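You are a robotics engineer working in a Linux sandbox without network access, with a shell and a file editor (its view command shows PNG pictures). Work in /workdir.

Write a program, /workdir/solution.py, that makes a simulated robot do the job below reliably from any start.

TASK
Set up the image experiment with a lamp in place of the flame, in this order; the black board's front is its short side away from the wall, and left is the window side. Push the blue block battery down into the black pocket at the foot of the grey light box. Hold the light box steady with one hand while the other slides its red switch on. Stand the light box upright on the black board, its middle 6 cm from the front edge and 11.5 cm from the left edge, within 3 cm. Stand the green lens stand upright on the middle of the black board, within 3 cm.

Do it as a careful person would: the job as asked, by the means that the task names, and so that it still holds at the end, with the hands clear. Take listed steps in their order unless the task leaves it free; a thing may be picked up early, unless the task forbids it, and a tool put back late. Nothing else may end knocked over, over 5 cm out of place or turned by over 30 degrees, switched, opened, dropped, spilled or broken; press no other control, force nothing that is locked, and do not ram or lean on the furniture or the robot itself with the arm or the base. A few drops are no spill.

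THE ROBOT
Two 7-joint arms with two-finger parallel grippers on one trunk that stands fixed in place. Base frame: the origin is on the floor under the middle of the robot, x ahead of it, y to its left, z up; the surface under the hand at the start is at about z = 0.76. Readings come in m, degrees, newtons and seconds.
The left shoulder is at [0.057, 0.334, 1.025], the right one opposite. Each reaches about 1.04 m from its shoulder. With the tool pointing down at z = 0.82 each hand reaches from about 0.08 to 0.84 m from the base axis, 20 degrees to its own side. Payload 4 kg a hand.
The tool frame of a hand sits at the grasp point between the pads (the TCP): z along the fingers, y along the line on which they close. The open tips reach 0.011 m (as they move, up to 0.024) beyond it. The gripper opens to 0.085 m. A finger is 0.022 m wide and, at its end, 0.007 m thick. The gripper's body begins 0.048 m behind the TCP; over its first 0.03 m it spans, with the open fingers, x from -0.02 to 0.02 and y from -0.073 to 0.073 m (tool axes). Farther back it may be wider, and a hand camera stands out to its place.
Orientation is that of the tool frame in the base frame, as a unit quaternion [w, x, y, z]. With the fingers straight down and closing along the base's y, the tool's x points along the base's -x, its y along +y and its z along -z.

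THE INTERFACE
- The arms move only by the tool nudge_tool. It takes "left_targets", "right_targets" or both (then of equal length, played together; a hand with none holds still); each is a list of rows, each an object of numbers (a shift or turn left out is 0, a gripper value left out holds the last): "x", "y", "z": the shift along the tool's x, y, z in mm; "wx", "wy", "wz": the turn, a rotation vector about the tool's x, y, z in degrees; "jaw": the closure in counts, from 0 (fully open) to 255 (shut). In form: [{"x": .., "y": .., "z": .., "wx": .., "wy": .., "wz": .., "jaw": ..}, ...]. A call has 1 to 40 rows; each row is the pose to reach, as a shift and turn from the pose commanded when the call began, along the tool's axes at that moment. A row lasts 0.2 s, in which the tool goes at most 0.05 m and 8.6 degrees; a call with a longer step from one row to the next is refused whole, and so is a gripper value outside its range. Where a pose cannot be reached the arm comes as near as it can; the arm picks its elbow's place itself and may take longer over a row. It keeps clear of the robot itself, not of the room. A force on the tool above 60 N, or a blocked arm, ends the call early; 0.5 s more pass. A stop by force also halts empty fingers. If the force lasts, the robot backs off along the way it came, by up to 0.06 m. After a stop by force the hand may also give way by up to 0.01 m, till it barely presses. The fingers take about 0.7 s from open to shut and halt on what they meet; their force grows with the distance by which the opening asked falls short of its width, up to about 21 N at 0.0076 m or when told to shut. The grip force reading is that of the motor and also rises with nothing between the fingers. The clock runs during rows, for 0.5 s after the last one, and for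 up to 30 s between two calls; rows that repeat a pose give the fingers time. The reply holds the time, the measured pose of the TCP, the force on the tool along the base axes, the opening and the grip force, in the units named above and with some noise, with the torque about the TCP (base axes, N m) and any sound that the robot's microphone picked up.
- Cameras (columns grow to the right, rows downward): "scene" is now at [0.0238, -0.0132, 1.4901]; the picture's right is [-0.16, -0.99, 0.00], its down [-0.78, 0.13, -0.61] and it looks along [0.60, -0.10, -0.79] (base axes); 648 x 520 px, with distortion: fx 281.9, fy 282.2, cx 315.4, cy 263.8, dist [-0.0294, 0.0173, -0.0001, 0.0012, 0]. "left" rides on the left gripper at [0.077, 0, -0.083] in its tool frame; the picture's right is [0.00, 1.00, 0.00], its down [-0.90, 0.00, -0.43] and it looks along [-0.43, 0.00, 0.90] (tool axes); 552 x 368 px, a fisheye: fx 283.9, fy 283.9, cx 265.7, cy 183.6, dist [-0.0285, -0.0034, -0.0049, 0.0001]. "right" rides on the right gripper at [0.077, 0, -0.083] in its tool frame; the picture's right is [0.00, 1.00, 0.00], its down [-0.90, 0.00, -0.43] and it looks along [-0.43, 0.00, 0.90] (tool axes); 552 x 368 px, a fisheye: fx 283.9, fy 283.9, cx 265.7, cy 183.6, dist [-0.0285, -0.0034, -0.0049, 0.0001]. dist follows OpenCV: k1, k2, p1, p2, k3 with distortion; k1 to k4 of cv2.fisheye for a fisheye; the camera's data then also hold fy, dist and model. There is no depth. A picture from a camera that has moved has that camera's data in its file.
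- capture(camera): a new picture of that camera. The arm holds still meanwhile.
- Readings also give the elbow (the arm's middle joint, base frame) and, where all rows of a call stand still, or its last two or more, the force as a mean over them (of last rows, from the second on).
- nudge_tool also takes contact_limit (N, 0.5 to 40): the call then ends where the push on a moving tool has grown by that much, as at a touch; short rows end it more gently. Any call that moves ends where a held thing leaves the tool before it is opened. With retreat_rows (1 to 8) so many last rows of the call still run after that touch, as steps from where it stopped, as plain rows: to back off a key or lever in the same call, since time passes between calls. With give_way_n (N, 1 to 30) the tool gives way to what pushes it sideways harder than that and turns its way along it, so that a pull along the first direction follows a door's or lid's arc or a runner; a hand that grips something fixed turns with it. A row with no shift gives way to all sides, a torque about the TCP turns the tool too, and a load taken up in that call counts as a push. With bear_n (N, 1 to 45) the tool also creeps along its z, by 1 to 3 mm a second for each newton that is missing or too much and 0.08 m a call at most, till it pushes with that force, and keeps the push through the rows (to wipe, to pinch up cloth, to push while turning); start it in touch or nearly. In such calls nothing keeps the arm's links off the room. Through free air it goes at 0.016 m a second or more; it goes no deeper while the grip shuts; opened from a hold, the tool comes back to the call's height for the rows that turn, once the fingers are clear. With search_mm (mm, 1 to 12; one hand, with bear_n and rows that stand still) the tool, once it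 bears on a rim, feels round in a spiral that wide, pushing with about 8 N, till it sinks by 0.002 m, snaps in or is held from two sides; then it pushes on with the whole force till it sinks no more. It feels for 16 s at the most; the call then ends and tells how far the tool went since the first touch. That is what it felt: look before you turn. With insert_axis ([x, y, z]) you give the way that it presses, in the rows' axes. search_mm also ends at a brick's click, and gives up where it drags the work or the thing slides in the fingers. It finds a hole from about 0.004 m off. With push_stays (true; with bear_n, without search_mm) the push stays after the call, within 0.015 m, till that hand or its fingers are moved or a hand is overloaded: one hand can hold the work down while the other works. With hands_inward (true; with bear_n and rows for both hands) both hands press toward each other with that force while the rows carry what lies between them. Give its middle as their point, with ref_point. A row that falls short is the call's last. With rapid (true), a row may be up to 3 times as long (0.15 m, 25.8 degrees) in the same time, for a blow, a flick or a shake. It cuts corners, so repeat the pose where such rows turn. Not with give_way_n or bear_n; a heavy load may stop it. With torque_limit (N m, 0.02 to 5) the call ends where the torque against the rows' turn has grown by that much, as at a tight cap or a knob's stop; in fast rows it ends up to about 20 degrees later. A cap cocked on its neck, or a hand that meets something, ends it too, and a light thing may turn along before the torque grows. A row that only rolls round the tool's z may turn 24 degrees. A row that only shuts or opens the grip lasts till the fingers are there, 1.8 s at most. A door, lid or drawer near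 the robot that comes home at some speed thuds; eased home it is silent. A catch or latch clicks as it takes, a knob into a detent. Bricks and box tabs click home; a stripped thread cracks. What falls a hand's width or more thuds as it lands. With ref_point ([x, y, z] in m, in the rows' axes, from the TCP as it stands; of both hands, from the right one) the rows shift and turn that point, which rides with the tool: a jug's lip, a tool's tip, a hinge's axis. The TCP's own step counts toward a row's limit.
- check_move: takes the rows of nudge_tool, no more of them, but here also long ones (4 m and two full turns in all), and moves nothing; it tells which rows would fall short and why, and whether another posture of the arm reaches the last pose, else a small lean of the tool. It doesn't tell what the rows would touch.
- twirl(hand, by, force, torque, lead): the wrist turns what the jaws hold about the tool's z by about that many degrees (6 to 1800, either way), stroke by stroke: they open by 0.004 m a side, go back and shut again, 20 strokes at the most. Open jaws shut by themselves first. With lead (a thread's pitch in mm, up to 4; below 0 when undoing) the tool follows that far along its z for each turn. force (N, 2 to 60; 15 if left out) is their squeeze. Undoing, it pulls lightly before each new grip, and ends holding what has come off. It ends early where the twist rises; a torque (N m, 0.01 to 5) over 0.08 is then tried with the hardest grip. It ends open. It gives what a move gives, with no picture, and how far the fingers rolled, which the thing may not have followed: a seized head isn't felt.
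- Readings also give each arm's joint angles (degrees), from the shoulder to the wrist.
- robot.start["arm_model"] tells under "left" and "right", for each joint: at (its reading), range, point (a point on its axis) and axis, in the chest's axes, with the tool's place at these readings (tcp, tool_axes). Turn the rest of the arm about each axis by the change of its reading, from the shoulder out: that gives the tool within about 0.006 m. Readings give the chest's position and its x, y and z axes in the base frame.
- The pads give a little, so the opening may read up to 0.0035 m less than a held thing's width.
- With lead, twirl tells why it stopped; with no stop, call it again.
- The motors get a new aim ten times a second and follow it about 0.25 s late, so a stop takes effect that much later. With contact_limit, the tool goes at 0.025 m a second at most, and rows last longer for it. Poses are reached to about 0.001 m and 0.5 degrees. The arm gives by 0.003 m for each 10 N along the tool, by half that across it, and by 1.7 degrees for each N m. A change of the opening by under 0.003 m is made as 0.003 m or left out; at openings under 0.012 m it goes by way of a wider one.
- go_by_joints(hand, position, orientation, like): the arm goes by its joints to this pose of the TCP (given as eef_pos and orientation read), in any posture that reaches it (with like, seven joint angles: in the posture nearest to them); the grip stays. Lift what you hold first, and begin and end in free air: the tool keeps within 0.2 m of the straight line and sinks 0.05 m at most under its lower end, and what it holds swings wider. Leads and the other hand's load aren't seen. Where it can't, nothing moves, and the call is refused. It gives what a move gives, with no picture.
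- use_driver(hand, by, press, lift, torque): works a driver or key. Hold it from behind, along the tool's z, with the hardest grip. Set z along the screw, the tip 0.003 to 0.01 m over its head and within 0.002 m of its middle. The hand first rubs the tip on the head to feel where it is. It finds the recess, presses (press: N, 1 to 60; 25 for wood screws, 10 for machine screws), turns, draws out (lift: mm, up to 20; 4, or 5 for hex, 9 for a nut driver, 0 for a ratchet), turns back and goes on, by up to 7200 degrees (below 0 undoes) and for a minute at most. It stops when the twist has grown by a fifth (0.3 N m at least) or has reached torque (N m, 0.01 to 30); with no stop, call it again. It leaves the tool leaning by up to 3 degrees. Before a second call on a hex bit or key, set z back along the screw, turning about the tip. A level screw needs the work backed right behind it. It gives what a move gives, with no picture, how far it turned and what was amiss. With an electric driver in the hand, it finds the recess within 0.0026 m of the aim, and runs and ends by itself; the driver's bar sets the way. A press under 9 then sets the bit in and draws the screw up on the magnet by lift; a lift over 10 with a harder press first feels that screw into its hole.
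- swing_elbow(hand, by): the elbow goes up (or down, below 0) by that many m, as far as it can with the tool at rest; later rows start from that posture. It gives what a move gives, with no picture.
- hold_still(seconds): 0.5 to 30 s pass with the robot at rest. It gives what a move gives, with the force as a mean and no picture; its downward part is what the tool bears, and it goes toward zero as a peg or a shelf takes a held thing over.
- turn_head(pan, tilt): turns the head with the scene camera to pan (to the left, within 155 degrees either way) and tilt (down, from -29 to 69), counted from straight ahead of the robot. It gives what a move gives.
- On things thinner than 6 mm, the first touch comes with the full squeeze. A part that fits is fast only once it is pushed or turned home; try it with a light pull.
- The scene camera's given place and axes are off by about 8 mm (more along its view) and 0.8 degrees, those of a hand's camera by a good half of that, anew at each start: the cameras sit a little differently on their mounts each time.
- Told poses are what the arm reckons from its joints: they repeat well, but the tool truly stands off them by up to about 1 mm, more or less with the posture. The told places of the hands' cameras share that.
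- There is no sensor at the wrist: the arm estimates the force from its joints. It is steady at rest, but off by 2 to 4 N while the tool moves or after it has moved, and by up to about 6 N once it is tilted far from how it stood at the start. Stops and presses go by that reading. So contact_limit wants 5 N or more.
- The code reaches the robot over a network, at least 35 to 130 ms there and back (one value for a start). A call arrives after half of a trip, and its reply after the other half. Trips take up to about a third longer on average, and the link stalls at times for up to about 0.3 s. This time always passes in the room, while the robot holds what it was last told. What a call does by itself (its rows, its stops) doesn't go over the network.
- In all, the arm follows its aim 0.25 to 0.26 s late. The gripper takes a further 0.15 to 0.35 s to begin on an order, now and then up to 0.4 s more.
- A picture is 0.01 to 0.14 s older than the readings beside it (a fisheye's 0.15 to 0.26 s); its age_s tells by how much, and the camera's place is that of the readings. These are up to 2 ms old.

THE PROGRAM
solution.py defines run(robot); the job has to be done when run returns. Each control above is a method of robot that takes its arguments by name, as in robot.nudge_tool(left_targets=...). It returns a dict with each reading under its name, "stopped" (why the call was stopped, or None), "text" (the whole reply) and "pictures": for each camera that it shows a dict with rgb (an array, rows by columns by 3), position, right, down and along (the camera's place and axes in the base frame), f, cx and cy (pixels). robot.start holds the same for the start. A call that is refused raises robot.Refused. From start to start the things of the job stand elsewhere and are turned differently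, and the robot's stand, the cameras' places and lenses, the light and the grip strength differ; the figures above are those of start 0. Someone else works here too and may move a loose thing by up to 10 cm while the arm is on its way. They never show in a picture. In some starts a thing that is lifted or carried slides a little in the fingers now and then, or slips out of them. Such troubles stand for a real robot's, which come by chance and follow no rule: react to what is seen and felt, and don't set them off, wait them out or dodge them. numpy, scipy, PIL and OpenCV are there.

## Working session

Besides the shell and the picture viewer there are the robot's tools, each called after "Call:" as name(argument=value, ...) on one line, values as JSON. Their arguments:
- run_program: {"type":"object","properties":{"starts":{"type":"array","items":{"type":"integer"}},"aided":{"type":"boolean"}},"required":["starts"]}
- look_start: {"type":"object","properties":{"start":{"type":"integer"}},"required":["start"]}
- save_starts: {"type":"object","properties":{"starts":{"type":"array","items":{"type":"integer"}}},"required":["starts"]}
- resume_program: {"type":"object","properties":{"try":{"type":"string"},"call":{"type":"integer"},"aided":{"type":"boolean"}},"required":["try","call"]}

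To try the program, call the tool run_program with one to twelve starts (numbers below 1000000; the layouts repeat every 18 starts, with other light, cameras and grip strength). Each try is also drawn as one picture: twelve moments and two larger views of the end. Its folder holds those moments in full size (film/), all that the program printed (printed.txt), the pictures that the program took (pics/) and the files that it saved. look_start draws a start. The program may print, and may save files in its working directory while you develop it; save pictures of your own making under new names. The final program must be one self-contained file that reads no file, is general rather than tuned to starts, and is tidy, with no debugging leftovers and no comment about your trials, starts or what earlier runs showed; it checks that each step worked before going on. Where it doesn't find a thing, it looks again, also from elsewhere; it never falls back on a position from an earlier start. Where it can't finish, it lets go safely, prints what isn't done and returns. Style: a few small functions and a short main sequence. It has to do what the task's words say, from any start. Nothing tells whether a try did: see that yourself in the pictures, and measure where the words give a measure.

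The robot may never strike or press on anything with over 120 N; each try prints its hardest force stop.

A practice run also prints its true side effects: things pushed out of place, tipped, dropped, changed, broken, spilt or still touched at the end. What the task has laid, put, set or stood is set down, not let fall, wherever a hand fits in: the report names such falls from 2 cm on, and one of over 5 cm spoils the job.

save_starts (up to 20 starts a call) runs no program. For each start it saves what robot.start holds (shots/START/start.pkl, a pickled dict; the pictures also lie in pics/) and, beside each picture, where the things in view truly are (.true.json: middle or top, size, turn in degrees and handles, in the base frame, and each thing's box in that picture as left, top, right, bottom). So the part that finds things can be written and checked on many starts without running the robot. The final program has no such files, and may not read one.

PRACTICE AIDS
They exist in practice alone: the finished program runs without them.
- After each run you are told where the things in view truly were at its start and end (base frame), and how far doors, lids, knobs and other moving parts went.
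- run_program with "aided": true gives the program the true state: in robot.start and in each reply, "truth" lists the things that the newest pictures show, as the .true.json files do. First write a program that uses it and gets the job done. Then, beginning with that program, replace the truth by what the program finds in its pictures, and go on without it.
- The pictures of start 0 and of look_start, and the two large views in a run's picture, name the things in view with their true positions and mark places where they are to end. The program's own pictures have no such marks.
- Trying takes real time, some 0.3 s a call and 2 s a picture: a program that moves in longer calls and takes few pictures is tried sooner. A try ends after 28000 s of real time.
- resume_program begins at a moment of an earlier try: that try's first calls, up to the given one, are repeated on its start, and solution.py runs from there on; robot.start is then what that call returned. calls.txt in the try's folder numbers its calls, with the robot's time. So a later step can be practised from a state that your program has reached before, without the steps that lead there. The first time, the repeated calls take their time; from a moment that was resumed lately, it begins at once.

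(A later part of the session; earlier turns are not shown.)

```bash
cd /workdir; cat dev/p3_hand.py dev/p4_bench.py
```

```text
# ---------------------------------------------------------------- moving

HIGH = 0.99  # a tool at this height is clear of everything on the table


def stance(place, heading, pitch, roll=0):
    """A tool pose. With no heading and pitch the fingers point down and the camera is toward the robot."""
    return pose(place, (0, 0, heading)) @ pose(turn=(roll, 0, 0)) @ pose(turn=(0, 180 - pitch, 0))


def at_least(tool, height):
    return raised(tool, max(0, height - tool[2, 3]))


class Hand:
    """One arm with its gripper and camera."""

    def __init__(self, robot, side, sign):
        self.robot, self.side, self.sign = robot, side, sign
        self.shoulder = np.array([0.057, 0.334 * sign, 1.025])
        self.home = stance((0.32, 0.4 * sign, 1.05), 180, 0)
        self.mount = np.eye(4)
        self.read(robot.start)

    def read(self, reply):
        turn = Rotation.from_quat(np.roll(reply[self.side + "_orientation"], -1)).as_rotvec(degrees=True)
        self.tool = pose(reply[self.side + "_eef_pos"], turn)
        self.width, self.stopped = reply[self.side + "_width"], reply.get("stopped")

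    def easy_heading(self, place):
        """The heading at which the wrist is in the middle of its range."""
        return azimuth(place - self.shoulder) + 180 * self.sign

    def coordinates(self, tool):
        """x, y, z, heading, pitch and roll, with the heading counted as the wrist has to turn."""
        heading, roll, tilt = Rotation.from_matrix(tool[:3, :3]).as_euler("ZXY", degrees=True)
        easy = self.easy_heading(tool[:3, 3])
        return np.r_[tool[:3, 3], easy + wrap(heading - easy), wrap(180 - tilt), roll]

    def strain(self, tool):
        """A cost that grows as a pose, or the way up from it, nears the arm's limits."""
        heading, pitch = self.coordinates(tool)[3:5]
        wrist, raised_wrist = (apply(t, -0.31 * UP) for t in (tool, at_least(tool, HIGH)))
        stretch, raised_stretch = (np.linalg.norm(w - self.shoulder) for w in (wrist, raised_wrist))
        excess = [(stretch - 0.65) / 0.006, (raised_stretch - 0.68) / 0.005, (0.3 - stretch) / 0.005,
                  (0.15 - wrist[0]) / 0.004, (abs(pitch) - 55) / 1.5,
                  (abs(heading - self.easy_heading(tool[:3, 3])) - 130) / 4]
        return np.sum(np.maximum(excess, 0) ** 2)

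    def way(self, start, end, step, turn=7):
        """Poses from after the start up to the end, at most a step and a turn apart."""
        first, last = self.coordinates(start), self.coordinates(end)
        count = int(max(np.linalg.norm((last - first)[:3]) / step, np.linalg.norm((last - first)[3:]) / turn))
        return [stance(c[:3], *c[3:]) for c in np.linspace(first, last, count + 2)[1:]]

    def follow(self, tools, **options):
        """Go through the poses, till something stops the arm."""
        for k in range(0, len(tools), 20):
            steps = [between(self.tool, tool) for tool in tools[k:k + 20]]
            rows = [dict(zip(("x", "y", "z", "wx", "wy", "wz"),
                             np.r_[1000 * step[:3, 3], rotation_vector(step)].tolist())) for step in steps]
            self.read(self.robot.nudge_tool(**{self.side + "_targets": rows}, **options))
            if self.stopped or not close(self.tool, tools[:k + 20][-1], 0.01, 1.5):
                return

    def confirm(self, tool):
        if not close(self.tool, tool, 0.004, 3):
            raise Trouble(f"the {self.side} hand didn't arrive ({self.stopped or 'out of reach'})")

    def move(self, tool, step=0.035, **options):
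        self.follow(self.way(self.tool, tool, step), **options)
        self.confirm(tool)

    def feel(self, tool, force):
        """Creep toward a pose till the push reaches that force; True if it did."""
        self.follow(self.way(self.tool, tool, 0.002), contact_limit=force)
        return bool(self.stopped)

    def jaws(self, width):
        counts = int(np.clip(round(255 * (1 - width / 0.085)), 0, 255))
        self.read(self.robot.nudge_tool(**{self.side + "_targets": [{"jaw": counts}]}))

    def rise(self):
        if self.tool[2, 3] < HIGH - 0.05:
            self.follow(self.way(self.tool, at_least(self.tool, HIGH), 0.03))

    def cross(self, tool):
        """Go up, and across to above a pose, with the arm in its natural posture."""
        self.rise()
        *place, heading, pitch, roll = self.coordinates(at_least(tool, HIGH))
        above = min((stance(place, heading, p, roll) for p in (np.clip(pitch, -40, 40), pitch)), key=self.strain)
        twist = heading - self.easy_heading(above[:3, 3])
        like = [-self.sign * azimuth(above[:3, 3] - self.shoulder), 20, 0, 90, 0, 60, -self.sign * twist]
        try:
            self.read(self.robot.go_by_joints(
                hand=self.side, position=above[:3, 3].tolist(), like=np.array(like).tolist(),
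                orientation=np.roll(Rotation.from_matrix(above[:3, :3]).as_quat(), 1).tolist()))
        except self.robot.Refused:
            self.follow(self.way(self.tool, above, 0.035))

    def travel(self, tool):
        """Go to a pose in free air, or as near to it as the arm comes."""
        self.cross(tool)
        if not close(self.tool, tool, 0.003, 2):
            self.follow(self.way(self.tool, tool, 0.035))

    def park(self):
        if not close(self.tool, self.home, 0.02, 10):
            self.cross(self.home)

    def picture(self):
        """A picture taken once the arm has come to rest."""
        self.read(self.robot.hold_still(seconds=0.5))
        return self.robot.capture(camera=self.side)["pictures"][self.side]


# ---------------------------------------------------------------- finding things

FAIR, SURE, CERTAIN = 0.42, 0.62, 0.8  # qualities of a fit
EYE, GAZE = np.array([0.077, 0, -0.083]), np.array([-0.34, 0, 0.94])  # the camera, in the tool frame
# Points on the table that things are sought round, and the heading that each is looked at with.
LOOKOUTS = [((0.36, 0), 200), ((0.5, 0.2), 300), ((0.55, -0.25), 60), ((0.75, -0.05), 180),
            ((0.35, 0.15), 240), ((0.35, -0.2), 120), ((0.55, 0), 340)]
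# The wrist's twist, the pitch and the distance of the views that a camera is calibrated with.
ROUND_VIEWS = [(125, 20, 0.26), (60, -20, 0.22), (0, -40, 0.32), (-60, 0, 0.22), (-125, 10, 0.24)]


class Eyes:
    """The two hands as carriers of cameras, and where the things were last seen (`at`)."""

    def __init__(self, robot):
        self.left, self.right = self.hands = Hand(robot, "left", 1), Hand(robot, "right", -1)
        self.at, self.view = {}, None
        self.dice, self.failures = np.random.default_rng(0), 0

    def other(self, hand):
        return self.left if hand is self.right else self.right

    def whim(self):
        """A random cost, so that what failed repeatedly is tried in another way."""
        return self.dice.uniform(0, 8 * min(4, max(0, self.failures - 1)))

    def floor(self, points, margin=0.0):
        """The height of what lies under each point: the table or, within the margin, the board."""
        local = apply(np.linalg.inv(self.at.get(BOARD, pose((9, 0, 0)))), points)
        return TABLE + BOARD_CORNER[2] * (np.abs(local[..., :2]) < BOARD_CORNER[:2] + margin).all(-1)

    def headroom(self, points, margin=0.0):
        return (points[:, 2] - self.floor(points, margin)).min()

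    def look(self, hand):
        picture = hand.picture()
        blockers = [(None, each.tool, gripper(each.width)) for each in self.hands]
        blockers += [(thing, at, thing.parts) for thing, at in self.at.items() if thing is not BOARD]
        self.view = View(picture, hand.mount, blockers)
        return self.view

    def look_at(self, hand, target, distance, headings, pitch=20):
        """Look at a point, from as near one of the headings and that pitch as the arm comes with ease."""
        def cost(h, p, tool):
            eye = apply(tool, EYE)
            hidden = sum(part.hides(*(apply(np.linalg.inv(at), q) for q in (eye, target[None])))[0]
                         for thing, at in self.at.items() for part in thing.parts[:1]
                         if thing is not BOARD and np.linalg.norm((at[:3, 3] - target)[:2]) > 0.04)
            amiss = 0.5 * np.abs(wrap(h - np.array(headings))).min() + 0.3 * abs(p - pitch)
            return hand.strain(tool) + 50 * hidden + amiss + 0.02 * abs(wrap(h - now)) + self.whim()

        now = hand.coordinates(hand.tool)[3]
        options = [(h, p, at_least(stance(target, h, p) @ pose(-EYE - distance * GAZE), HIGH - 0.045))
                   for h in range(0, 360, 20) for p in range(-50, 31, 10)]
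        self.other(hand).park()
        hand.travel(min(options, key=lambda option: cost(*option))[2])
        return self.look(hand)

    def guesses(self, thing):
        """Groups of poses that a thing may have in the newest view."""
        if thing is BOARD:
            return [board_guesses()]
        return [guesses_at(self.view, thing, pixel, rest, self.floor)
                for pixel in patches(self.view, thing) for rest in thing.rests]

    def settled(self, thing, at):
        """The nearest pose in which the thing rests flat."""
        up = at[:3, :3] @ max((rest[2, :3] for rest in thing.rests), key=lambda rest_up: rest_up @ at[2, :3])
        level = altered(at, np.r_[0, 0, 0, Rotation.align_vectors(UP, up)[0].as_rotvec(degrees=True)])
        return thing.grounded(level, TABLE if thing is BOARD else self.floor(apply(at, thing.middle)))

    def note(self, thing, at):
        """Keep a fitted pose. The battery's ends are told apart by its signs, else by how it lay before."""
        lead = (plus_lead(self.view, at) or between(self.at.get(thing, at), at)[0, 0]) if thing is BATTERY else 1
        self.at[thing] = at @ pose(turn=(0, 0, 180 * (lead < 0)))

    def spot(self, thing):
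        """Seek a thing in the newest view: where it was, then anywhere, then also leaning on something."""
        view, last = self.view, [self.at[thing]] if thing in self.at else []
        fit = best_fit(view, thing, [self.settled(thing, at) for at in last], RESTING)
        if fit.quality < CERTAIN:
            fits = [best_fit(view, thing, group, RESTING) for group in self.guesses(thing)]
            fit = best_of([fit] + [other for other in fits if other.quality > fit.quality + 0.05])
        if fit.quality < SURE and thing is not BOARD:
            fits = [best_fit(view, thing, group, LEANING) for group in [last, *self.guesses(thing)]]
            fit = best_of([fit] + [other for other in fits if other.quality > max(SURE, fit.quality + 0.15)
                                   and abs(self.headroom(apply(other.pose, thing.cloud))) < 0.004])
        if fit.quality > FAIR:
            self.note(thing, fit.pose)
        return fit.quality > FAIR

    def find(self, thing, sides=(1, -1)):
        """A thing's pose from a close look at a broad side; if it is gone, it is sought all over the table."""
        lookouts = iter(LOOKOUTS)
        for _ in range(2 * len(LOOKOUTS)):
            last = self.at.get(thing)
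            if last is None:
                place, heading = next(lookouts, LOOKOUTS[0])
                self.look_at(self.right, np.r_[place, TABLE], 0.38, [heading], 0)
                self.spot(thing)
                continue
            facing = [azimuth(side * last[:3, 1]) for side in sides]
            self.look_at(self.right, apply(last, thing.middle), 0.22 + 0.45 * thing.size,
                         range(0, 360, 20) if thing is BOARD or abs(last[2, 1]) > 0.7 else facing)
            if not self.spot(thing):
                del self.at[thing]
            elif close(last, self.at[thing], 0.03, 360) and abs(between(last, self.at[thing])[1, 1]) > 0.85:
                return self.at[thing]
        raise Trouble(f"the {thing.name} can't be found")

    def survey(self, things):
        """Find these things again, with one look over the table if that will do."""
        self.look_at(self.right, np.array([0.55, -0.04, TABLE]), 0.45, [0], 0)
        for thing in [thing for thing in things if not self.spot(thing)]:
            self.find(thing)

    def track(self, hand, thing):
        """Refit a thing from where the hand is; it has to be about where it was."""
        last = self.at[thing]
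        view = self.look(hand)
        fit = best_of([refine(view, thing, last, RESTING), best_fit(view, thing, [last], RESTING)])
        if fit.quality > FAIR:
            self.note(thing, fit.pose)
        if fit.quality <= FAIR or not close(last, self.at[thing], 0.02, 20):
            raise Trouble(f"the {thing.name} isn't as it was last seen")
        return self.at[thing]

    def calibrate(self, hand, thing):
        """Work out how the hand's camera sits on its mount, from views all round a thing."""
        guess, views, fits = self.settled(thing, self.at[thing]), [], []
        middle = apply(guess, thing.cloud.mean(0))
        for twist, pitch, distance in ROUND_VIEWS[::-hand.sign]:
            views.append(self.look_at(hand, middle, distance, [hand.easy_heading(middle) + twist], pitch))
            fits.append(best_of(best_fit(views[-1], thing, [altered(guess, np.r_[shift, 0, 0, 0, 0])], LEANING)
                                for shift in 0.008 * np.array([(0, 0), (1, 1), (1, -1), (-1, 1), (-1, -1)])))
            if fits[-1].quality < FAIR:
                raise Trouble(f"the {thing.name} isn't as it was last seen")
        mount, at = best_mount(views, [fit.edges for fit in fits], thing, guess)
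        checks = [refine(view, thing, at, RESTING) for view in views]
        if not all(fit.quality > FAIR and close(fit.pose, at, 0.004, 4) for fit in checks):
            raise Trouble(f"the views of the {thing.name} don't agree")
        hand.mount, self.at[thing] = mount, at


# ---------------------------------------------------------------- handling things

# A thing in a hand: the tool's pose in the thing's frame, and the thing's width between the jaws.
Hold = namedtuple("Hold", "hand thing grasp width")
SKIM = 0.012  # things are carried this low, so that a slip does no harm
JAW_ROOM = 0.025


def gap(parts, at, points):
    local = apply(np.linalg.inv(at), points)
    return min(part.distance(local).min() for part in parts)


def crowding(parts, at, points):
    """A cost that grows as the parts come near the points."""
    return (400 * max(0, 0.025 - gap(parts, at, points))) ** 2


def cheapest_path(end, cost):
    """The cheapest nodes from (0, 0, 0) to the end; the third number of a node never falls."""
    queue, seen = [(0, 0, [(0, 0, 0)])], set()
    while True:
        _, spent, path = heapq.heappop(queue)
        if path[-1] == end:
            return path[1:]
        if path[-1] not in seen and path[-1][2] <= end[2]:
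            seen.add(path[-1])
            spent += cost(path[-1])
            for node in itertools.product(*(range(n - (k < 2), n + 2) for k, n in enumerate(path[-1]))):
                total = spent + math.dist(node, path[-1])
                heapq.heappush(queue, (total + 1.2 * math.dist(node, end), total, path + [node]))


class Bench(Eyes):
    """Picks things up, carries them and sets them down."""

    hold, box = None, BOX

    def others(self, thing):
        """Points on all the things that stand on the table, but this one."""
        return np.vstack([(9, 0, 0)] + [apply(at, other.cloud) for other, at in self.at.items()
                                        if other not in (thing, BOARD)])

    def grasps(self, thing, goal):
        """Grasps, with their costs and widths, that suit the thing both where it is and at the goal."""
        at, others = self.at[thing], self.others(thing)
        for grip in thing.grips:
            shut, spread = gripper(grip.width), gripper(min(0.085, grip.width + JAW_ROOM)) + CAMERA_AND_WRIST
            corners, line = np.vstack([part.corners for part in shut + CAMERA_AND_WRIST]), at[:3, grip.axis]
            if max(abs(line[2]), abs(goal[2, grip.axis])) > 0.4:
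                continue
            for side, pitch in itertools.product((1, -1), range(-55, 56, 5)):
                roll = side * np.degrees(np.arcsin(line[2]))
                aim = between(at, stance(apply(at, grip.height * UP), azimuth(line) - 90 * side, pitch, roll))
                for short in np.arange(0, grip.short + 0.001, 0.002):
                    grasp = aim @ pose(-short * UP)
                    if (min(self.headroom(apply(end @ grasp, corners)) for end in (at, goal)) > 0.002
                            and gap(spread, grasp, thing.cloud) > 0.002):
                        cost = sum(crowding(spread, end @ grasp, others) for end in (at, goal))
                        yield cost + grip.cost + 1000 * short + 0.3 * abs(pitch) + 3 * max(0, pitch - 35), grasp, grip.width
                        break

    def plan(self, thing, goals):
        """The cheapest hold, and the one of the goals that it leads to."""
        options = []
        for goal in goals:
            for (cost, grasp, width), hand in itertools.product(self.grasps(thing, goal), self.hands):
                ends = self.at[thing] @ grasp, goal @ grasp
                turn = abs(hand.coordinates(ends[0])[3] - hand.coordinates(ends[1])[3])
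                cost += sum(map(hand.strain, ends)) + 0.03 * turn + 5 * (hand is self.left) + self.whim()
                options.append((cost, Hold(hand, thing, grasp, width), goal))
        if not options:
            raise Trouble(f"there is no way to take the {thing.name}")
        return min(options, key=lambda option: option[0])[1:]

    def pick(self, hold):
        """Come down on a thing, looking on the way, and close the jaws on it."""
        hand, thing, grasp, width = hold
        self.other(hand).park()
        hand.travel(raised(self.at[thing] @ grasp, 0.08))
        hand.jaws(width + JAW_ROOM)
        hand.move(raised(self.track(hand, thing) @ grasp, 0.07))
        hand.move(self.at[thing] @ grasp, 0.005, contact_limit=8)
        if not close(self.track(hand, thing) @ grasp, hand.tool, 0.002, 3):
            hand.move(self.at[thing] @ grasp, 0.003, contact_limit=8)
        hand.jaws(0)
        self.hold = hold._replace(grasp=grasp @ pose(between(self.at[thing] @ grasp, hand.tool)[:3, 3] * (1, 0, 1)))
        if not -0.005 < hand.width - width < 0.003:
            raise Trouble(f"the jaws didn't close on the {thing.name} as they should")

    def check_hold(self):
        """See that the thing is still in the jaws, and allow for it if it has clearly slid or swung."""
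        hand, thing, grasp, width = self.hold
        self.at[thing] = at = hand.tool @ np.linalg.inv(grasp)
        view = self.look(hand)
        if hand.width < width - 0.007:
            raise Trouble(f"the {thing.name} slipped out")
        axes = np.kron(np.eye(2), hand.tool[:3, :3])
        fit = refine(view, thing, at, axes @ SLID)
        for leeway, swings in ((SLID, [0]), (SWUNG, [0, -15, 15])):
            if fit.quality < SURE:
                guesses = [raised(hand.tool @ pose(turn=(0, swing, 0)) @ np.linalg.inv(grasp), -sunk)
                           for sunk in np.arange(0, 0.03, 0.005) for swing in swings]
                other = best_of(refine(view, thing, guess, axes @ leeway) for guess in guesses)
                fit = other if other.quality > fit.quality + 0.15 else fit
        if fit.quality > 0.5 and not close(fit.pose, at, 0.004, 5):
            self.at[thing], self.hold = fit.pose, self.hold._replace(grasp=between(fit.pose, hand.tool))

    def skimming(self, tool):
        """That tool pose, at the height at which the held thing just clears the table or the board."""
        cloud = apply(tool @ np.linalg.inv(self.hold.grasp), self.hold.thing.cloud)
        return raised(tool, SKIM - self.headroom(cloud, 0.025))

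    def route(self, goal):
        """Tool poses along the roomiest way to the goal that doesn't stray toward the table's edges."""
        hand, thing, grasp, width = self.hold
        first, last = hand.coordinates(hand.tool), hand.coordinates(goal @ grasp)
        parts, others, cell = gripper(width) + CAMERA_AND_WRIST, self.others(thing), 0.014
        end = (*((last - first)[:2] / cell).round(), np.linalg.norm((last - first)[3:]) // 20 + 1)
        low, high = np.minimum(first, last)[:2] - 0.02, np.maximum(first, last)[:2] + 0.06

        def tool_at(node):
            angles = first[3:] + (last - first)[3:] * node[2] / end[2]
            return self.skimming(stance(first[:3] + (cell * node[0], cell * node[1], 0), *angles))

        def cost(node):
            tool = tool_at(node)
            stray = np.r_[0, low - tool[:2, 3], tool[:2, 3] - high].max()
            return (hand.strain(tool) + crowding(parts, tool, others) + (400 * stray) ** 2
                    + crowding(thing.parts, tool @ np.linalg.inv(grasp), others))

        return [tool_at(node) for node in cheapest_path(end, cost)]

    def carry(self, goal):
        """Carry the held thing low to just above the goal, checking the hold every few centimetres."""
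        hand = self.hold.hand
        hand.move(self.skimming(hand.tool), 0.005)
        self.check_hold()
        route = self.route(goal)
        for k in range(0, len(route), 4):
            stops = [hand.tool] + [self.skimming(tool) for tool in route[k:k + 4]]
            hand.follow([tool for leg in zip(stops, stops[1:]) for tool in hand.way(*leg, 0.015)])
            hand.confirm(stops[-1])
            self.check_hold()
        hand.move(self.skimming(goal @ self.hold.grasp), 0.005)

    def let_go(self):
        """Set down what is held, right where it is, and lift both hands clear."""
        if self.hold:
            (hand, thing, grasp, width), self.hold = self.hold, None
            self.other(hand).park()
            drop = self.headroom(apply(hand.tool @ np.linalg.inv(grasp), thing.cloud))
            if drop > 0.005 and hand.width > width - 0.007:
                hand.feel(raised(hand.tool, -drop - 0.004), 6)
            self.at[thing] = hand.tool @ np.linalg.inv(grasp)
            hand.jaws(width + JAW_ROOM)
        for hand in self.hands:
            hand.rise()

    def move(self, thing, goals):
        """Move a thing from where it was last seen to one of the goals."""
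        hold, goal = self.plan(thing, goals)
        self.pick(hold)
        self.carry(goal)
        self.let_go()
```

```bash
cd /workdir; cat dev/p5_job.py dev/tail.py; cat /tmp/t.py
```

```text
# ---------------------------------------------------------------- the job

TURNING_SPOT = np.array([0.36, -0.03, TABLE])
WORKING_SPOT = np.array([0.42, 0.13, TABLE])
ELBOW_ROOM = [block((-90, 130), (-55, 55), (0, 130))]
SQUARE_TURNS = Rotation.create_group("O").as_matrix()
# Tool poses in the light box's frame.
PUSHING = stance((0, -0.0448, 0.057), 90, 35)
STEADYING = stance((-0.035, 0, 0.08), 0, 50)
SLIDING = stance((-0.008, 0.003, 0.143), 90, 0)
# Offsets (m) at which the battery feels for the pocket, in the light box's frame.
PROBES = sorted(((0.002 * i, 0.0015 * k, 0) for i in range(-2, 3) for k in range(-2, 3)), key=np.linalg.norm)[:17]
# Places on the board, 6 cm from its front and 11.5 cm from its left edge for the light box.
BOX_PLACES = [pose(BOARD_CORNER * (-1, 1, 1) + (0.066, -0.115, 0), (0, 0, -90))]
LENS_PLACES = [pose(BOARD_CORNER[2] * UP, (0, 0, yaw)) for yaw in (-90, 90)]


def roomy(bench, thing, spot):
    """A spot on the table, shifted sideways if other things leave no room to work there."""
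    others = bench.others(thing)
    return spot + min(((0, y, 0) for y in (0, -0.04, 0.04, -0.08, 0.08, -0.12)),
                      key=lambda y: crowding(ELBOW_ROOM, pose(spot + y), others) + 300 * abs(y[1]))


def squared(thing, at, turn, spot):
    """The thing turned, squared up to the base's axes, and laid on the table at a spot."""
    turned = (pose(turn=turn) @ at)[:3, :3]
    square = pose(turn=rotation_vector(max(SQUARE_TURNS, key=lambda axes: (axes * turned).sum())))
    return thing.grounded(pose(spot - apply(square, thing.middle)) @ square, TABLE)


def line_up(bench, thing, axis, heading):
    """Bring a thing to the turning spot with an axis toward a heading; True if it lay so already."""
    at = bench.at[thing]
    goal = squared(thing, at, (0, 0, heading - azimuth(at[:3, axis])), roomy(bench, thing, TURNING_SPOT))
    if close(at, goal, 0.045, 12):
        return True
    bench.move(thing, [goal])
    return False


def tip(bench, thing):
    """Give a thing a quarter turn that brings its top toward the robot."""
    bench.move(thing, [squared(thing, bench.at[thing], (0, -90, 0), roomy(bench, thing, TURNING_SPOT))])


def stand(bench, thing, find_goals, distance, angle):
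    """Move a thing, standing it up if it has fallen, till it is seen to stand at one of the goals."""
    for _ in range(6):
        goals, at = find_goals(), bench.find(thing)
        if at[2, 2] > 0.995 and any(close(at, goal, distance, angle) for goal in goals):
            return
        if at[2, 2] > 0.8:
            bench.move(thing, goals)
        elif line_up(bench, thing, 2, 0):
            tip(bench, thing)
    raise Trouble(f"the {thing.name} doesn't stay where it is put")


def turn_battery_over(bench):
    """Tip the battery till its studs point down, or will after the quarter turn on the way to the pocket."""
    for _ in range(10):
        at = bench.find(BATTERY)
        if line_up(bench, BATTERY, *((0, -90) if abs(at[2, 0]) < 0.7 else (1, 0))):
            if min(at[0, 2], at[2, 2]) < -0.8:
                return
            tip(bench, BATTERY)
    raise Trouble("the battery doesn't stay as it is turned")


def bring_box_near(bench):
    """Stand the light box where both hands reach it, with its pocket toward the robot."""
    stand(bench, bench.box, lambda: [pose(roomy(bench, bench.box, WORKING_SPOT), (0, 0, -90))], 0.045, 12)


def feel_into_pocket(bench):
    """Lower the held battery at one offset after another till it enters, then push it home."""
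    hand = bench.hold.hand
    for offset in PROBES:
        home = bench.at[bench.box] @ pose(offset) @ SEAT @ bench.hold.grasp
        hand.move(raised(home, 0.03), 0.006, contact_limit=10)
        hand.feel(raised(home, 0.014), 6)
        if hand.tool[2, 3] < home[2, 3] + 0.02:
            hand.feel(raised(home, -0.006), 14)
        if hand.width < bench.hold.width - 0.007:
            raise Trouble("the battery slipped out")
        if hand.tool[2, 3] < home[2, 3] + 0.003:
            return True
        hand.move(at_least(hand.tool, home[2, 3] + 0.03), 0.006)
    return False


def push_battery_home(bench):
    beside = bench.at[bench.box] @ pose((0.06, -0.055, 0)) @ SEAT
    bench.pick(Hold(bench.right, BATTERY, between(SEAT, PUSHING), BATTERY.grips[0].width))
    bench.carry(beside)
    bench.right.move(raised(bench.right.tool, 0.023), 0.006)
    bench.track(bench.right, bench.box)
    bench.check_hold()
    if not feel_into_pocket(bench):
        bench.right.move(raised(beside @ bench.hold.grasp, 0.03), 0.006)
        raise Trouble("the battery doesn't enter the pocket")
    bench.let_go()


def battery_is_in(bench):
    """Whether the battery's blue end shows at its seat."""
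    box = bench.find(bench.box, sides=[1])
    end = [(x, y, -24.2) for x in (-8, 0, 8) for y in (-4, 0, 4)]
    colours = surface(bench.view, BATTERY, box @ SEAT, end)
    return colours is not None and np.median(blueness(*colours.T)) > 0.18


def calibrate_cameras(bench):
    bench.find(LENS)
    bench.calibrate(bench.right, LENS)
    bench.find(BOX)
    bench.calibrate(bench.left, BOX)


def insert_battery(bench):
    if not battery_is_in(bench):
        turn_battery_over(bench)
        bring_box_near(bench)
        push_battery_home(bench)
        if not battery_is_in(bench):
            raise Trouble("the battery isn't seen in the pocket")
    bench.at.pop(BATTERY, None)


def switch_is_on(bench):
    """Whether the newest view shows red at the ON end of the switch's way, and none at the OFF end."""
    ends = [surface(bench.view, BOX, bench.at[BOX], [(x, y, 127) for y in (1, 3, 5)]) for x in (-11, 11)]
    if any(colours is None for colours in ends):
        raise Trouble("the switch can't be seen")
    off, on = (redness(*colours.T).mean() for colours in ends)
    return on > 0.15 and on > off + 0.1


def slide_switch(bench):
    """The left hand holds the light box by its side while a finger of the right pushes the switch."""
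    right = bench.right
    bench.pick(Hold(bench.left, BOX, STEADYING, BOX.grips[1].width))
    right.travel(raised(bench.at[BOX] @ SLIDING, 0.05))
    right.jaws(0.03)
    box = bench.track(right, BOX)
    right.move(raised(box @ SLIDING, 0.03))
    right.move(box @ SLIDING, 0.005, contact_limit=8)
    right.feel(box @ pose((0.03, 0, 0)) @ SLIDING, 12)
    right.move(pose(-0.005 * box[:3, 0]) @ right.tool)
    bench.let_go()


def arrow_glows(bench):
    box = bench.at[BOX]
    view = bench.look_at(bench.left, apply(box, BOX.middle), 0.24, [azimuth(-box[:3, 1])])
    colours = surface(view, BOX, box, list(itertools.product(range(-9, 10, 2), [15.7], range(78, 104, 2))))
    return colours is not None and np.percentile(colours.mean(1), 95) > 1


def switch_on(bench):
    bring_box_near(bench)
    if not switch_is_on(bench):
        slide_switch(bench)
        bench.find(BOX)
        if not switch_is_on(bench):
            raise Trouble("the switch didn't move")
    if not arrow_glows(bench):
        print("The battery is in and the switch is on, but the lamp isn't seen to glow.")
    bench.box, bench.at[LIT_BOX] = LIT_BOX, bench.at.pop(BOX)


def stand_on_board(bench, thing, places):
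    stand(bench, thing, lambda: [board @ place for board in [bench.find(BOARD)] for place in places], 0.013, 12)


def place_box(bench):
    stand_on_board(bench, LIT_BOX, BOX_PLACES)


def place_lens(bench):
    stand_on_board(bench, LENS, LENS_PLACES)


def check_all(bench):
    """Go over the work once more, and put right what has been upset."""
    insert_battery(bench)
    place_box(bench)
    place_lens(bench)


def persist(bench, step):
    """Look over the table and take a step, again and again if need be; True once it has worked."""
    for bench.failures in range(12):
        try:
            bench.survey([BOARD, bench.box, LENS, OTHER_LENS])
            step(bench)
            return True
        except (Trouble, bench.right.robot.Refused) as trouble:
            print(f"Taking it up again: {trouble}.")
            bench.let_go()
    return False


STEPS = [("find the things", calibrate_cameras),
         ("push the battery into the pocket", insert_battery),
         ("slide the switch on", switch_on),
         ("stand the light box on the board", place_box),
         ("stand the green lens stand on the board", place_lens),
         ("see that everything is still in its place", check_all)]


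def run(robot):
    bench = Bench(robot)
    for done, (_, step) in enumerate(STEPS):
        if not persist(bench, step):
            print("Not done:", "; ".join(words for words, _ in STEPS[done:]))
            break
    else:
        print("The experiment is set up.")
    for hand in bench.hands:
        hand.park()


# ======== development logging
import pickle, time, sys, re, traceback
_LOG, _OUT, _S = [], open("trace.txt", "w"), dict(t=0, truth=None, n=0, t0=time.time(), calls=0)
def _say(*a): print("%5.1f #%d" % (_S["t"], _S["calls"]), *a, file=_OUT, flush=True)
_NAMES = {"battery": "block battery", "light box": "light box", "green lens stand": "medium-focus convex lens stand", "blue lens stand": "concave lens stand", "black board": "base board"}
_CENTRE = {"battery": (0, 0, 0), "light box": (0, -0.0135, 0.058), "green lens stand": (0, 0, 0.06), "blue lens stand": (0, 0, 0.06), "black board": (0, 0, 0.0075)}
def _err(thing, at):
    t = {t["name"]: t for t in _S["truth"] or []}.get(_NAMES[thing.name])
    c = apply(at, _CENTRE[thing.name]); s = "%s at %s yaw %.0f tilt %.0f" % (thing.name[:9], (c * 1000).round().astype(int), azimuth(at[:3, 0]), np.degrees(np.arccos(np.clip(at[2, 2], -1, 1))))
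    if t is None: return s
    m = 90 if thing is BOARD else 360 if thing.name == "light box" else 180
    return s + " ERR %s y%.0f t%.0f" % (((c - t["centre"]) * 1000).round().astype(int), (azimuth(at[:3, 0]) - t["yaw"] + m / 2) % m - m / 2, np.degrees(np.arccos(np.clip(at[2, 2], -1, 1))) - t["tilt"])
class _Robot:
    def __init__(s, r): s.r = r; s.start = r.start; s.Refused = r.Refused
    def __getattr__(s, name):
        def call(**kw):
            _S["calls"] += 1
            try: rep = getattr(s.r, name)(**kw)
            except s.Refused as e:
                _S["calls"] -= 1; _say("REFUSED", name, str(e)[:300]); raise
            _S["t"] = rep.get("t", _S["t"])
            if name == "capture": _S["truth"] = rep.get("truth")
            elif name != "hold_still":
                side = kw.get("hand") or ("left" if "left_targets" in kw else "right")
                extra = [l for l in rep["text"].split("\n") if not re.match(r"(t:|left_|right_|chest|head|left joints|right joints)", l)]
                R = Rotation.from_quat(np.roll(rep[side + "_orientation"], -1)).as_euler("ZXY", degrees=True)
                _say("      .", name[:2], side[0], (np.array(rep[side + "_eef_pos"]) * 1000).round(1), "h%.0f p%.0f w%.1f" % (R[0], wrap(180 - R[2]), rep[side + "_width"] * 1000), rep[side + "_contact_force"], np.round(rep[side + "_joint angles"]).astype(int), " | ".join(extra)[:160])
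            return rep
        return call
def _wrap(cls, name, after):
    f = getattr(cls, name) if isinstance(cls, type) else cls[name]
    def g(*a, **k):
        try: r = f(*a, **k)
        except Trouble as e:
            if not hasattr(e, "said"): e.said = 1; _say("TROUBLE in", name, e, "q%.2f" % _S.get("q", 0))
            raise
        after(r, *a); return r
    setattr(cls, name, g) if isinstance(cls, type) else cls.__setitem__(name, g)
def _looked(r, b, hand):
    _S["n"] += 1; _S["q"] = 0
    _LOG.append(dict(n=_S["n"], call=_S["calls"], side=hand.side, tools=[(h.tool, h.width) for h in b.hands], mount=hand.mount, truth=_S["truth"], at={[k for k, v in globals().items() if v is t][0]: a for t, a in b.at.items()}, hold=b.hold and (b.hold.thing.name, b.hold.grasp)))
def _q(r, *a): _S["q"] = max(_S.get("q", 0), r.quality)
def _report(what, thing, at):
    _say(what, "pic", _S["n"], "q%.2f" % _S["q"], _err(thing, at) if at is not None else thing.name + " NONE"); _S["q"] = 0
_wrap(Eyes, "look", _looked); _wrap(globals(), "refine", _q)
_wrap(Eyes, "spot", lambda r, b, t: _report("spot", t, b.at[t] if r else None))
_wrap(Eyes, "track", lambda r, b, h, t: _report("track", t, r))
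_wrap(Eyes, "calibrate", lambda r, b, h, t: _report("calib %s %s" % ((h.mount[:3, 3] * 1000).round(1), rotation_vector(h.mount).round(2)), t, b.at[t]))
_wrap(Bench, "check_hold", lambda r, b, *a: _report("hold %s" % (np.linalg.inv(b.hold.grasp)[:3, 3] * 1000).round().astype(int), b.hold.thing, b.at[b.hold.thing]))
_wrap(Bench, "plan", lambda r, b, t, g: _say("PLAN", t.name, r[0].hand.side, "w%.0f" % (r[0].width * 1000), *[(r[0].hand.coordinates(e @ r[0].grasp)[:5] * (1000, 1000, 1000, 1, 1)).round().astype(int) for e in (b.at[t], r[1])]))
_wrap(Bench, "route", lambda r, b, g: _say("route", len(r)))
_wrap(globals(), "plus_lead", lambda r, *a: r and _say("   plus %.2f" % r))
for _n in ("battery_is_in", "switch_is_on", "arrow_glows", "feel_into_pocket"): _wrap(globals(), _n, lambda r, *a, n=_n: _say("CHECK", n, r))
for _n in ("pick", "carry", "find"): _wrap(Bench, _n, lambda *a: None)
_wrap(globals(), "persist", lambda r, b, s: _say("==== STEP", s.__name__, r, "failures", b.failures, "real %.0f s cpu %.0f" % (time.time() - _S["t0"], time.process_time())))
_run = run
def run(robot):
    try: _run(_Robot(robot))
    finally: pickle.dump(_LOG, open("log.pkl", "wb")); _OUT.close()
exec(open('dev/holds.py').read())
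def estimate(view,thing,tool,grasp,passed):
    at=tool@np.linalg.inv(grasp)
    across=np.zeros((6,6)); across[:3,:2]=0.001*view.camera[:3,:2]
    def judge(guess,cost):
        fit=refine(view,thing,guess,across)
        return fit._replace(quality=fit.quality-cost-(np.linalg.norm((fit.pose-guess)[:3,3])/0.006)**2)
    kept=judge(at,0)
    downs={tuple(-t[2,:3].round(1)) for t in passed}
    slid=best_of(judge(tool@pose(s*unit(np.array(d)))@np.linalg.inv(grasp),0) for d in downs for s in np.arange(0.006,0.029,0.003))
    fit=slid if slid.quality>kept.quality+0.12 else kept
    info='kept %.2f slid %.2f'%(kept.quality,slid.quality)
    if fit.quality<0.5:
        swung=best_of(judge(tool@pose(s*unit(np.array(d)),(0,w,0))@np.linalg.inv(grasp),0) for d in downs for s in np.arange(0,0.029,0.004) for w in (-16,-8,8,16))
        info+=' swung %.2f'%swung.quality
        fit=swung if swung.quality>fit.quality+0.12 else fit
    return (between(fit.pose,tool) if fit is not kept and fit.quality>0.4 else grasp),info
R=report()
for k in ('bat','lig','gre'):
    ok=np.array([[float(x) for x in r[7].split()[1:4:2]] for r in R if r[2]==k and r[3]<3])
    print(k,len(ok),'kept',np.percentile(ok[:,0],[0,2,10,50]).round(2),'slid-kept',np.percentile(ok[:,1]-ok[:,0],[50,90,98,100]).round(2))
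```

```bash
cd /workdir; cat dev/holds.py dev/rl.py dev/sub.py dev/tr.sh; ls runs; ls runs/* | head -50
```

```text
exec(open('dev/rl.py').read())
from multiprocessing import Pool
cv2.setNumThreads(1)
TN={"battery": "block battery", "light box": "light box", "green lens stand": LN}
CEN={"battery": (0, 0, 0), "light box": (0, -0.0135, 0.058), "green lens stand": (0, 0, 0.06)}
SEQ=[]
for d in sorted(glob.glob('runs/01[2-9]*')+glob.glob('runs/02*')):
    if not os.path.exists(d+'/log.pkl'): continue
    run=os.path.basename(d); L=load(run); cur=None
    holds={int(x.split('pic ')[1].split()[0]) for x in open(d+'/trace.txt') if ' hold ' in x}
    for n,l in L.items():
        if not l['hold']: cur=None; continue
        if n not in holds or not l['truth']: continue
        if cur is None: cur=[]; SEQ.append((run,cur))
        cur.append(l)
def thing_of(l):
    name=l['hold'][0]
    return BATTERY if name=='battery' else LENS if name.startswith('green') else LIT_BOX if 'LIT_BOX' in l['at'] else BOX
def turns(a,b):
    r=rotation_vector(between(a,b)); k=int(np.linalg.norm(r)//20)+1
    return [a@pose(turn=r*i/k) for i in range(k+1)]
def play(seq):
    run,ls=seq; th=thing_of(ls[0]); grasp=ls[0]['hold'][1]; last=None; out=[]
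    for l in ls:
        tool,w=l['tools'][l['side']=='right']; v=view_of(l)
        new,info=estimate(v,th,tool,grasp,turns(last,tool) if last is not None else [tool]); last=tool
        t=[t for t in l['truth'] if t['name']==TN[th.name]]
        if t:
            e=lambda g:1000*np.linalg.norm(apply(tool@np.linalg.inv(g),CEN[th.name])-t[0]['centre'])
            tilt=np.degrees(np.arccos(np.clip((tool@np.linalg.inv(new))[2,2],-1,1)))-t[0]['tilt']
            out.append((run[1:],l['n'],th.name[:3],e(grasp),e(new),tilt,new is not grasp,info))
        grasp=new
    return out
def report():
    with Pool(2) as P: R=[r for o in P.map(play,[s for s in SEQ if s[0]!='012_start1' or s[1][0]['n']!=28],1) for r in o]
    print(len(R),'checks; adopted',sum(r[6] for r in R))
    for r in R:
        if r[4]>4 or r[6] or abs(r[5])>6: print('%s %d %s before %.0f after %.0f tilt %.0f %s'%r[:7],r[7])
    return R
import sys,pickle,json,time,glob,types,os
from PIL import Image
exec(open('/tmp/clean.py').read())
LN='medium-focus convex lens stand'
NAMES={'block battery':BATTERY,'light box':BOX,LN:LENS,'concave lens stand':OTHER_LENS,'base board':BOARD}
def true_pose(t,est=None):
    n=t['name']; c=np.array(t['centre']); R=pose(turn=(0,0,t['yaw']))
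    if n=='block battery':
        k=t['tilt']; k=k if k>3 else 0
        opts=[pose(c)@R@pose(turn=(s*k,0,0))@pose(turn=(0,0,z)) for s in (1,-1) for z in (0,180)]
        return opts[0] if est is None else min(opts,key=lambda o:np.linalg.norm(o[:3,:3]-est[:3,:3]))
    if n=='light box': return pose(c)@R@pose((0,0.0135,-0.058))
    if n=='base board': return pose(c-[0,0,0.0075],(0,0,t['yaw']%180-90))
    return pose(c)@R@pose((0,0,-0.06))
def load(run):
    d=glob.glob(f'runs/{run}*')[0]; L=pickle.load(open(d+'/log.pkl','rb'))
    files=[f for f in sorted(glob.glob(d+'/pics/*.png'),key=lambda f:int(os.path.basename(f).split('_')[0])) if not os.path.basename(f).startswith('000')]
    for l,f in zip(L,files): l['file']=f
    return {l['n']:l for l in L}
def pic(l):
    p=json.load(open(l['file'][:-3]+'json')); p['rgb']=np.array(Image.open(l['file']).convert('RGB')); return p
def believed(l): return {globals()[k]:a for k,a in l['at'].items()}
def truth(l):
    T={t['name']:t for t in l['truth'] or []}; at={}; B=believed(l)
    for n,th in NAMES.items():
        if n in T:
            if th is BOX and LIT_BOX in B: th=LIT_BOX
            at[th]=true_pose(T[n],B.get(th))
    return at
def view_of(l,at=None,mount=None):
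    at=believed(l) if at is None else at
    return View(pic(l),l['mount'] if mount is None else mount,[(None,t,gripper(w)) for t,w in l['tools']]+[(th,a,th.parts) for th,a in at.items() if th is not BOARD])
def err(a,b):
    d=between(a,b); return '%5.1f %5.1f %5.1f r%4.1f'%(*(1000*(b[:3,3]-a[:3,3])),np.linalg.norm(rotation_vector(d)))
def overlay(v,th,at,fit=None,half=60,z=3):
    c=v.project(apply(at,th.cloud.mean(0))); x0,y0=(c-half).round().astype(int)
    M=np.array([[z,0,-z*x0+(z-1)/2],[0,z,-z*y0+(z-1)/2]],float)
    im=cv2.warpAffine(np.uint8(np.clip(v.image*200,0,255)),M,(int(2*half*z),int(2*half*z)),flags=cv2.INTER_CUBIC)
    P=lambda p:tuple((M[:,:2]@p+M[:,2]).round().astype(int).tolist())
    if fit is None or fit.edges is None:
        for p in v.outline(th,at)[1]: cv2.circle(im,P(p),1,(255,255,0),-1)
    else:
        for p in v.project(apply(fit.pose,fit.edges.points)): cv2.circle(im,P(p),1,(0,255,255),-1)
        for p,w in zip(fit.edges.pixels,fit.edges.weights): cv2.circle(im,P(p),1,(255,0,0) if w>0.5 else (255,0,255),-1)
        cv2.putText(im,'%.2f'%fit.quality,(5,20),0,0.7,(255,0,0),2)
    return im
def sheet(ims,cols,name='/tmp/a.png'):
    ims=list(ims)+[0*ims[0]]*(-len(ims)%cols)
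    Image.fromarray(np.vstack([np.hstack(ims[k:k+cols]) for k in range(0,len(ims),cols)])).save(name)
def sub(p,pairs):
    s=open(p).read()
    for a,b in pairs:
        if isinstance(a,tuple): a=s[s.index(a[0]):s.index(a[1],s.index(a[0]))]
        assert a in s,(p,a)
        s=s.replace(a,b)
    open(p,'w').write(s)
#!/bin/bash
# compact trace: dev/tr.sh run [grep pattern]
grep -v '       \. ' runs/$1*/trace.txt | sed -E 's/ at \[[^]]*\]//; s/ +/ /g; s/light box/box/; s/battery/bat/; s/green len/gre/; s/blue lens/blu/; s/black boa/brd/; s/^ ?[0-9.]+ //' | grep -E "${2:-.}" | cut -c1-150
002_start0
003_start0
004_start0
005_start1
005_start2
005_start3
005_start4
006_start0
006_start1
006_start3
007_start0
007_start1
007_start3
008_start0
009_start3
010_start3
011_start0
012_start0
012_start1
013_start2
013_start3
013_start4
013_start5
014_start10
014_start11
014_start6
014_start7
014_start8
014_start9
runs/002_start0:
calls.txt
film
film.png
pics
printed.txt
solution.py

runs/003_start0:
calls.txt
film
film.png
pics
printed.txt
solution.py

runs/004_start0:
calls.txt
film
film.png
pics
printed.txt
solution.py

runs/005_start1:
calls.txt
film
film.png
log.pkl
pics
printed.txt
solution.py

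runs/005_start2:
calls.txt
film
film.png
log.pkl
pics
printed.txt
solution.py

runs/005_start3:
calls.txt
film
film.png
log.pkl
pics
printed.txt
solution.py
```

```bash
cd /workdir; time python /tmp/t.py 2>&1 | tail -60
```

```text
466 checks; adopted 23
12_start0 20 bat before 12 after 2 tilt 0 True kept 0.15 slid 0.85
12_start0 26 bat before 3 after 3 tilt 8 False kept 0.66 slid 0.35
12_start0 32 lig before 14 after 14 tilt 1 False kept -0.20 slid 0.31 swung 0.38
12_start0 87 gre before 12 after 3 tilt -2 True kept 0.29 slid 0.57
12_start0 90 gre before 16 after 2 tilt 0 True kept 0.39 slid 0.56
12_start1 52 bat before 2 after 5 tilt -0 True kept 0.80 slid 0.92
12_start1 53 bat before 5 after 5 tilt -0 False kept 0.92 slid 0.30
12_start1 84 lig before 13 after 1 tilt 0 True kept 0.09 slid 0.71
13_start2 33 bat before 4 after 3 tilt -0 True kept 0.65 slid 0.96
13_start4 31 bat before 13 after 3 tilt 0 True kept 0.21 slid 0.88
13_start4 37 bat before 11 after 1 tilt 1 True kept 0.53 slid 0.95
13_start4 62 bat before 12 after 1 tilt -0 True kept 0.20 slid 0.90
13_start4 117 gre before 14 after 14 tilt -8 False kept 0.08 slid 0.09 swung 0.31
13_start4 118 gre before 14 after 14 tilt -9 False kept 0.08 slid 0.09 swung 0.31
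13_start4 123 gre before 10 after 10 tilt -2 False kept 0.53 slid 0.48
13_start4 124 gre before 10 after 10 tilt 2 False kept 0.52 slid 0.52
13_start5 81 lig before 4 after 4 tilt -4 False kept 0.26 slid 0.24 swung 0.39
13_start5 90 gre before 12 after 16 tilt -4 True kept 0.16 slid 0.49 swung 0.23
13_start5 91 gre before 15 after 15 tilt -7 False kept 0.48 slid 0.44 swung 0.28
13_start5 92 gre before 15 after 15 tilt -7 False kept 0.50 slid 0.42 swung 0.30
13_start5 93 gre before 16 after 16 tilt -7 False kept 0.45 slid 0.43 swung 0.31
13_start5 94 gre before 15 after 15 tilt -7 False kept 0.47 slid 0.41 swung 0.30
13_start5 95 gre before 15 after 15 tilt -7 False kept 0.48 slid 0.38 swung 0.26
14_start11 130 bat before 13 after 7 tilt -0 True kept 0.24 slid 0.88
14_start11 131 bat before 6 after 6 tilt 1 False kept 0.88 slid 0.54
14_start11 132 bat before 6 after 6 tilt -0 False kept 0.91 slid 0.48
14_start11 134 bat before 6 after 6 tilt 1 False kept 0.90 slid 0.46
14_start11 141 bat before 13 after 1 tilt -0 True kept 0.18 slid 0.91
14_start11 147 bat before 13 after 1 tilt 6 True kept 0.57 slid 0.92
14_start11 177 bat before 13 after 4 tilt 6 True kept 0.37 slid 0.50 swung 0.95
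14_start11 178 bat before 5 after 5 tilt 6 False kept 0.98 slid 0.22
14_start11 184 bat before 12 after 1 tilt -1 True kept 0.50 slid 0.80
14_start11 189 bat before 12 after 3 tilt -1 True kept 0.12 slid 0.95
14_start7 25 bat before 8 after 3 tilt -3 True kept 0.18 slid 0.76
14_start7 26 bat before 13 after 4 tilt -2 True kept 0.25 slid 0.79
14_start7 41 lig before 5 after 2 tilt -0 True kept 0.36 slid 0.65
14_start7 46 bat before 20 after 2 tilt -16 True kept 0.38 slid 0.84
14_start7 47 bat before 2 after 2 tilt 17 False kept 0.91 slid 0.87
14_start7 49 bat before 3 after 3 tilt 17 False kept 0.90 slid 0.78
14_start7 86 lig before 5 after 5 tilt -3 False kept 0.32 slid 0.38 swung 0.33
14_start7 87 lig before 4 after 4 tilt -3 False kept 0.30 slid 0.35 swung 0.34
14_start8 31 bat before 13 after 1 tilt 0 True kept 0.12 slid 0.64
14_start8 102 bat before 12 after 1 tilt 4 True kept 0.60 slid 0.92
14_start9 30 bat before 2 after 15 tilt 0 True kept 0.82 slid 0.97
14_start9 31 bat before 15 after 15 tilt 0 False kept 0.94 slid 0.93
14_start9 32 bat before 15 after 15 tilt 0 False kept 0.87 slid 0.87
14_start9 33 bat before 15 after 15 tilt 0 False kept 0.90 slid 0.92
bat 242 kept [0.61 0.7  0.75 0.89] slid-kept [-0.36 -0.1   0.01  0.15]
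lig 103 kept [0.36 0.42 0.57 0.73] slid-kept [-0.32 -0.23 -0.14 -0.08]
gre 65 kept [0.33 0.35 0.63 0.79] slid-kept [-0.31 -0.12  0.02  0.08]
real	0m50.806s
user	1m39.534s
sys	0m0.574s
```

```bash
cd /workdir; cat runs/01[234]*/trace.txt | grep -iE "sound|click|thud|heard" | sed -E 's/.*\] +\[[^]]*\] //' | cut -c1-200 | sort | uniq -c | sort -rn | head -20; grep -B14 "CHECK feel_into" runs/013_start3/trace.txt | cut -c1-260
```

```text
     12 heard: click
409.3 #239       . nu r [382.4 134.9 844.1] h-1 p27 w26.3 [0.3, -0.1, 1.1] [ 60  43 -14  92  49  48  75] stopped in row 6 (right hand): the force on the tool changed by as much as was asked; the commanded pose now lies on the row's line, as far along as the to
410.1 #240       . nu r [383.  133.8 849.4] h-1 p27 w26.3 [-0.3, -0.9, -1.9] [ 60  42 -14  92  49  49  76] 
411.1 #241       . nu r [375.9 130.7 848.5] h-1 p26 w26.3 [1.0, -0.5, -1.3] [ 60  42 -14  93  49  49  75] 
412.7 #242       . nu r [376.8 131.7 845.4] h-1 p26 w26.3 [0.7, -0.7, 0.7] [ 60  42 -14  93  49  48  75] stopped in row 5 (right hand): the force on the tool changed by as much as was asked; the commanded pose now lies on the row's line, as far along as the to
413.5 #243       . nu r [376.6 130.6 849.2] h-1 p26 w26.3 [-0.4, -1.0, -1.9] [ 60  42 -14  93  49  49  75] 
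414.3 #244       . nu r [382.3 130.9 849. ] h-0 p27 w26.3 [-0.5, -1.1, -0.7] [ 60  42 -14  93  50  48  75] 
416.5 #245       . nu r [382.8 130.9 841.3] h-0 p26 w26.3 [-0.3, -0.8, -0.6] [ 59  42 -14  94  50  47  75] stopped in row 8 (right hand): the force on the tool changed by as much as was asked; the commanded pose now lies on the row's line, as far along as the 
417.5 #246       . nu r [382.1 130.8 849.3] h-1 p26 w26.3 [-0.3, -0.4, -3.0] [ 59  42 -14  93  49  48  75] 
418.4 #247       . nu r [379.6 136.2 849.1] h-0 p26 w26.3 [-0.1, -1.6, -2.4] [ 60  42 -15  92  49  49  76] 
420.3 #248       . nu r [379.4 136.5 843.8] h-0 p27 w26.3 [-0.6, -1.1, -0.5] [ 60  43 -14  93  50  48  74] stopped in row 6 (right hand): the force on the tool changed by as much as was asked; the commanded pose now lies on the row's line, as far along as the 
421.1 #249       . nu r [379.4 136.  849. ] h-1 p26 w26.3 [-0.4, -0.4, -2.0] [ 60  42 -15  92  49  49  75] 
422.1 #250       . nu r [380.5 128.8 849.3] h-0 p26 w26.3 [-0.5, 0.6, -2.2] [ 59  42 -15  94  49  48  76] 
423.9 #251       . nu r [379.1 128.8 843.7] h-0 p26 w26.3 [-0.7, 0.2, -0.6] [ 60  42 -14  94  50  48  75] stopped in row 6 (right hand): the force on the tool changed by as much as was asked; the commanded pose now lies on the row's line, as far along as the t
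424.7 #252       . nu r [379.4 128.4 848.5] h-0 p26 w26.3 [-0.7, 0.0, -2.8] [ 59  42 -15  94  50  48  75] 
424.7 #252 CHECK feel_into_pocket False
--
533.6 #339       . nu r [379.5 130.4 841. ] h1 p29 w26.3 [0.4, -0.3, 1.2] [ 61  42 -14  96  55  46  70] stopped in row 7 (right hand): the force on the tool changed by as much as was asked; the commanded pose now lies on the row's line, as far along as the too
534.6 #340       . nu r [379.2 130.2 849. ] h1 p29 w26.3 [0.5, -0.9, -1.1] [ 61  41 -14  96  54  47  70] 
535.3 #341       . nu r [377.8 134.3 848.6] h1 p29 w26.3 [1.4, -1.4, 0.0] [ 61  41 -14  95  54  47  71] 
537.3 #342       . nu r [377.9 134.7 842.5] h1 p29 w26.3 [0.6, -1.2, 1.3] [ 61  42 -14  96  54  46  70] stopped in row 7 (right hand): the force on the tool changed by as much as was asked; the commanded pose now lies on the row's line, as far along as the too
538.2 #343       . nu r [378.  133.8 849.2] h0 p29 w26.3 [0.3, -0.9, -1.2] [ 61  41 -14  95  54  47  71] 
539.0 #344       . nu r [381.  134.1 848.5] h0 p29 w26.3 [-0.7, -0.7, -0.3] [ 60  42 -14  95  54  47  71] 
541.0 #345       . nu r [380.6 135.1 842.4] h1 p29 w26.3 [-0.1, -0.4, 1.7] [ 61  42 -14  95  54  46  70] stopped in row 7 (right hand): the force on the tool changed by as much as was asked; the commanded pose now lies on the row's line, as far along as the to
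541.9 #346       . nu r [380.7 133.9 848.5] h0 p29 w26.3 [0.0, -0.6, -0.7] [ 60  42 -14  95  54  47  71] 
542.9 #347       . nu r [377.8 131.  848.5] h1 p29 w26.3 [0.3, 0.2, -0.4] [ 61  41 -14  96  54  47  71] 
544.9 #348       . nu r [378.1 130.8 841.1] h1 p29 w26.3 [0.0, -0.1, 1.7] [ 61  42 -14  96  55  46  70] stopped in row 7 (right hand): the force on the tool changed by as much as was asked; the commanded pose now lies on the row's line, as far along as the too
545.9 #349       . nu r [378.3 130.  848.9] h1 p29 w26.3 [0.3, -0.3, -1.4] [ 60  41 -14  96  54  47  70] 
546.6 #350       . nu r [380.6 130.2 848.8] h1 p29 w26.3 [-0.4, -0.4, -0.5] [ 60  41 -14  96  54  46  70] 
548.8 #351       . nu r [380.9 130.  832.1] h1 p29 w26.3 [0.1, -0.4, 0.2] [ 61  43 -13  96  56  45  69] 
551.4 #352       . nu r [381.5 130.8 819.5] h0 p29 w26.3 [-1.8, -2.4, 10.4] [ 62  44 -12  97  57  44  66] 
551.4 #352 CHECK feel_into_pocket True
```

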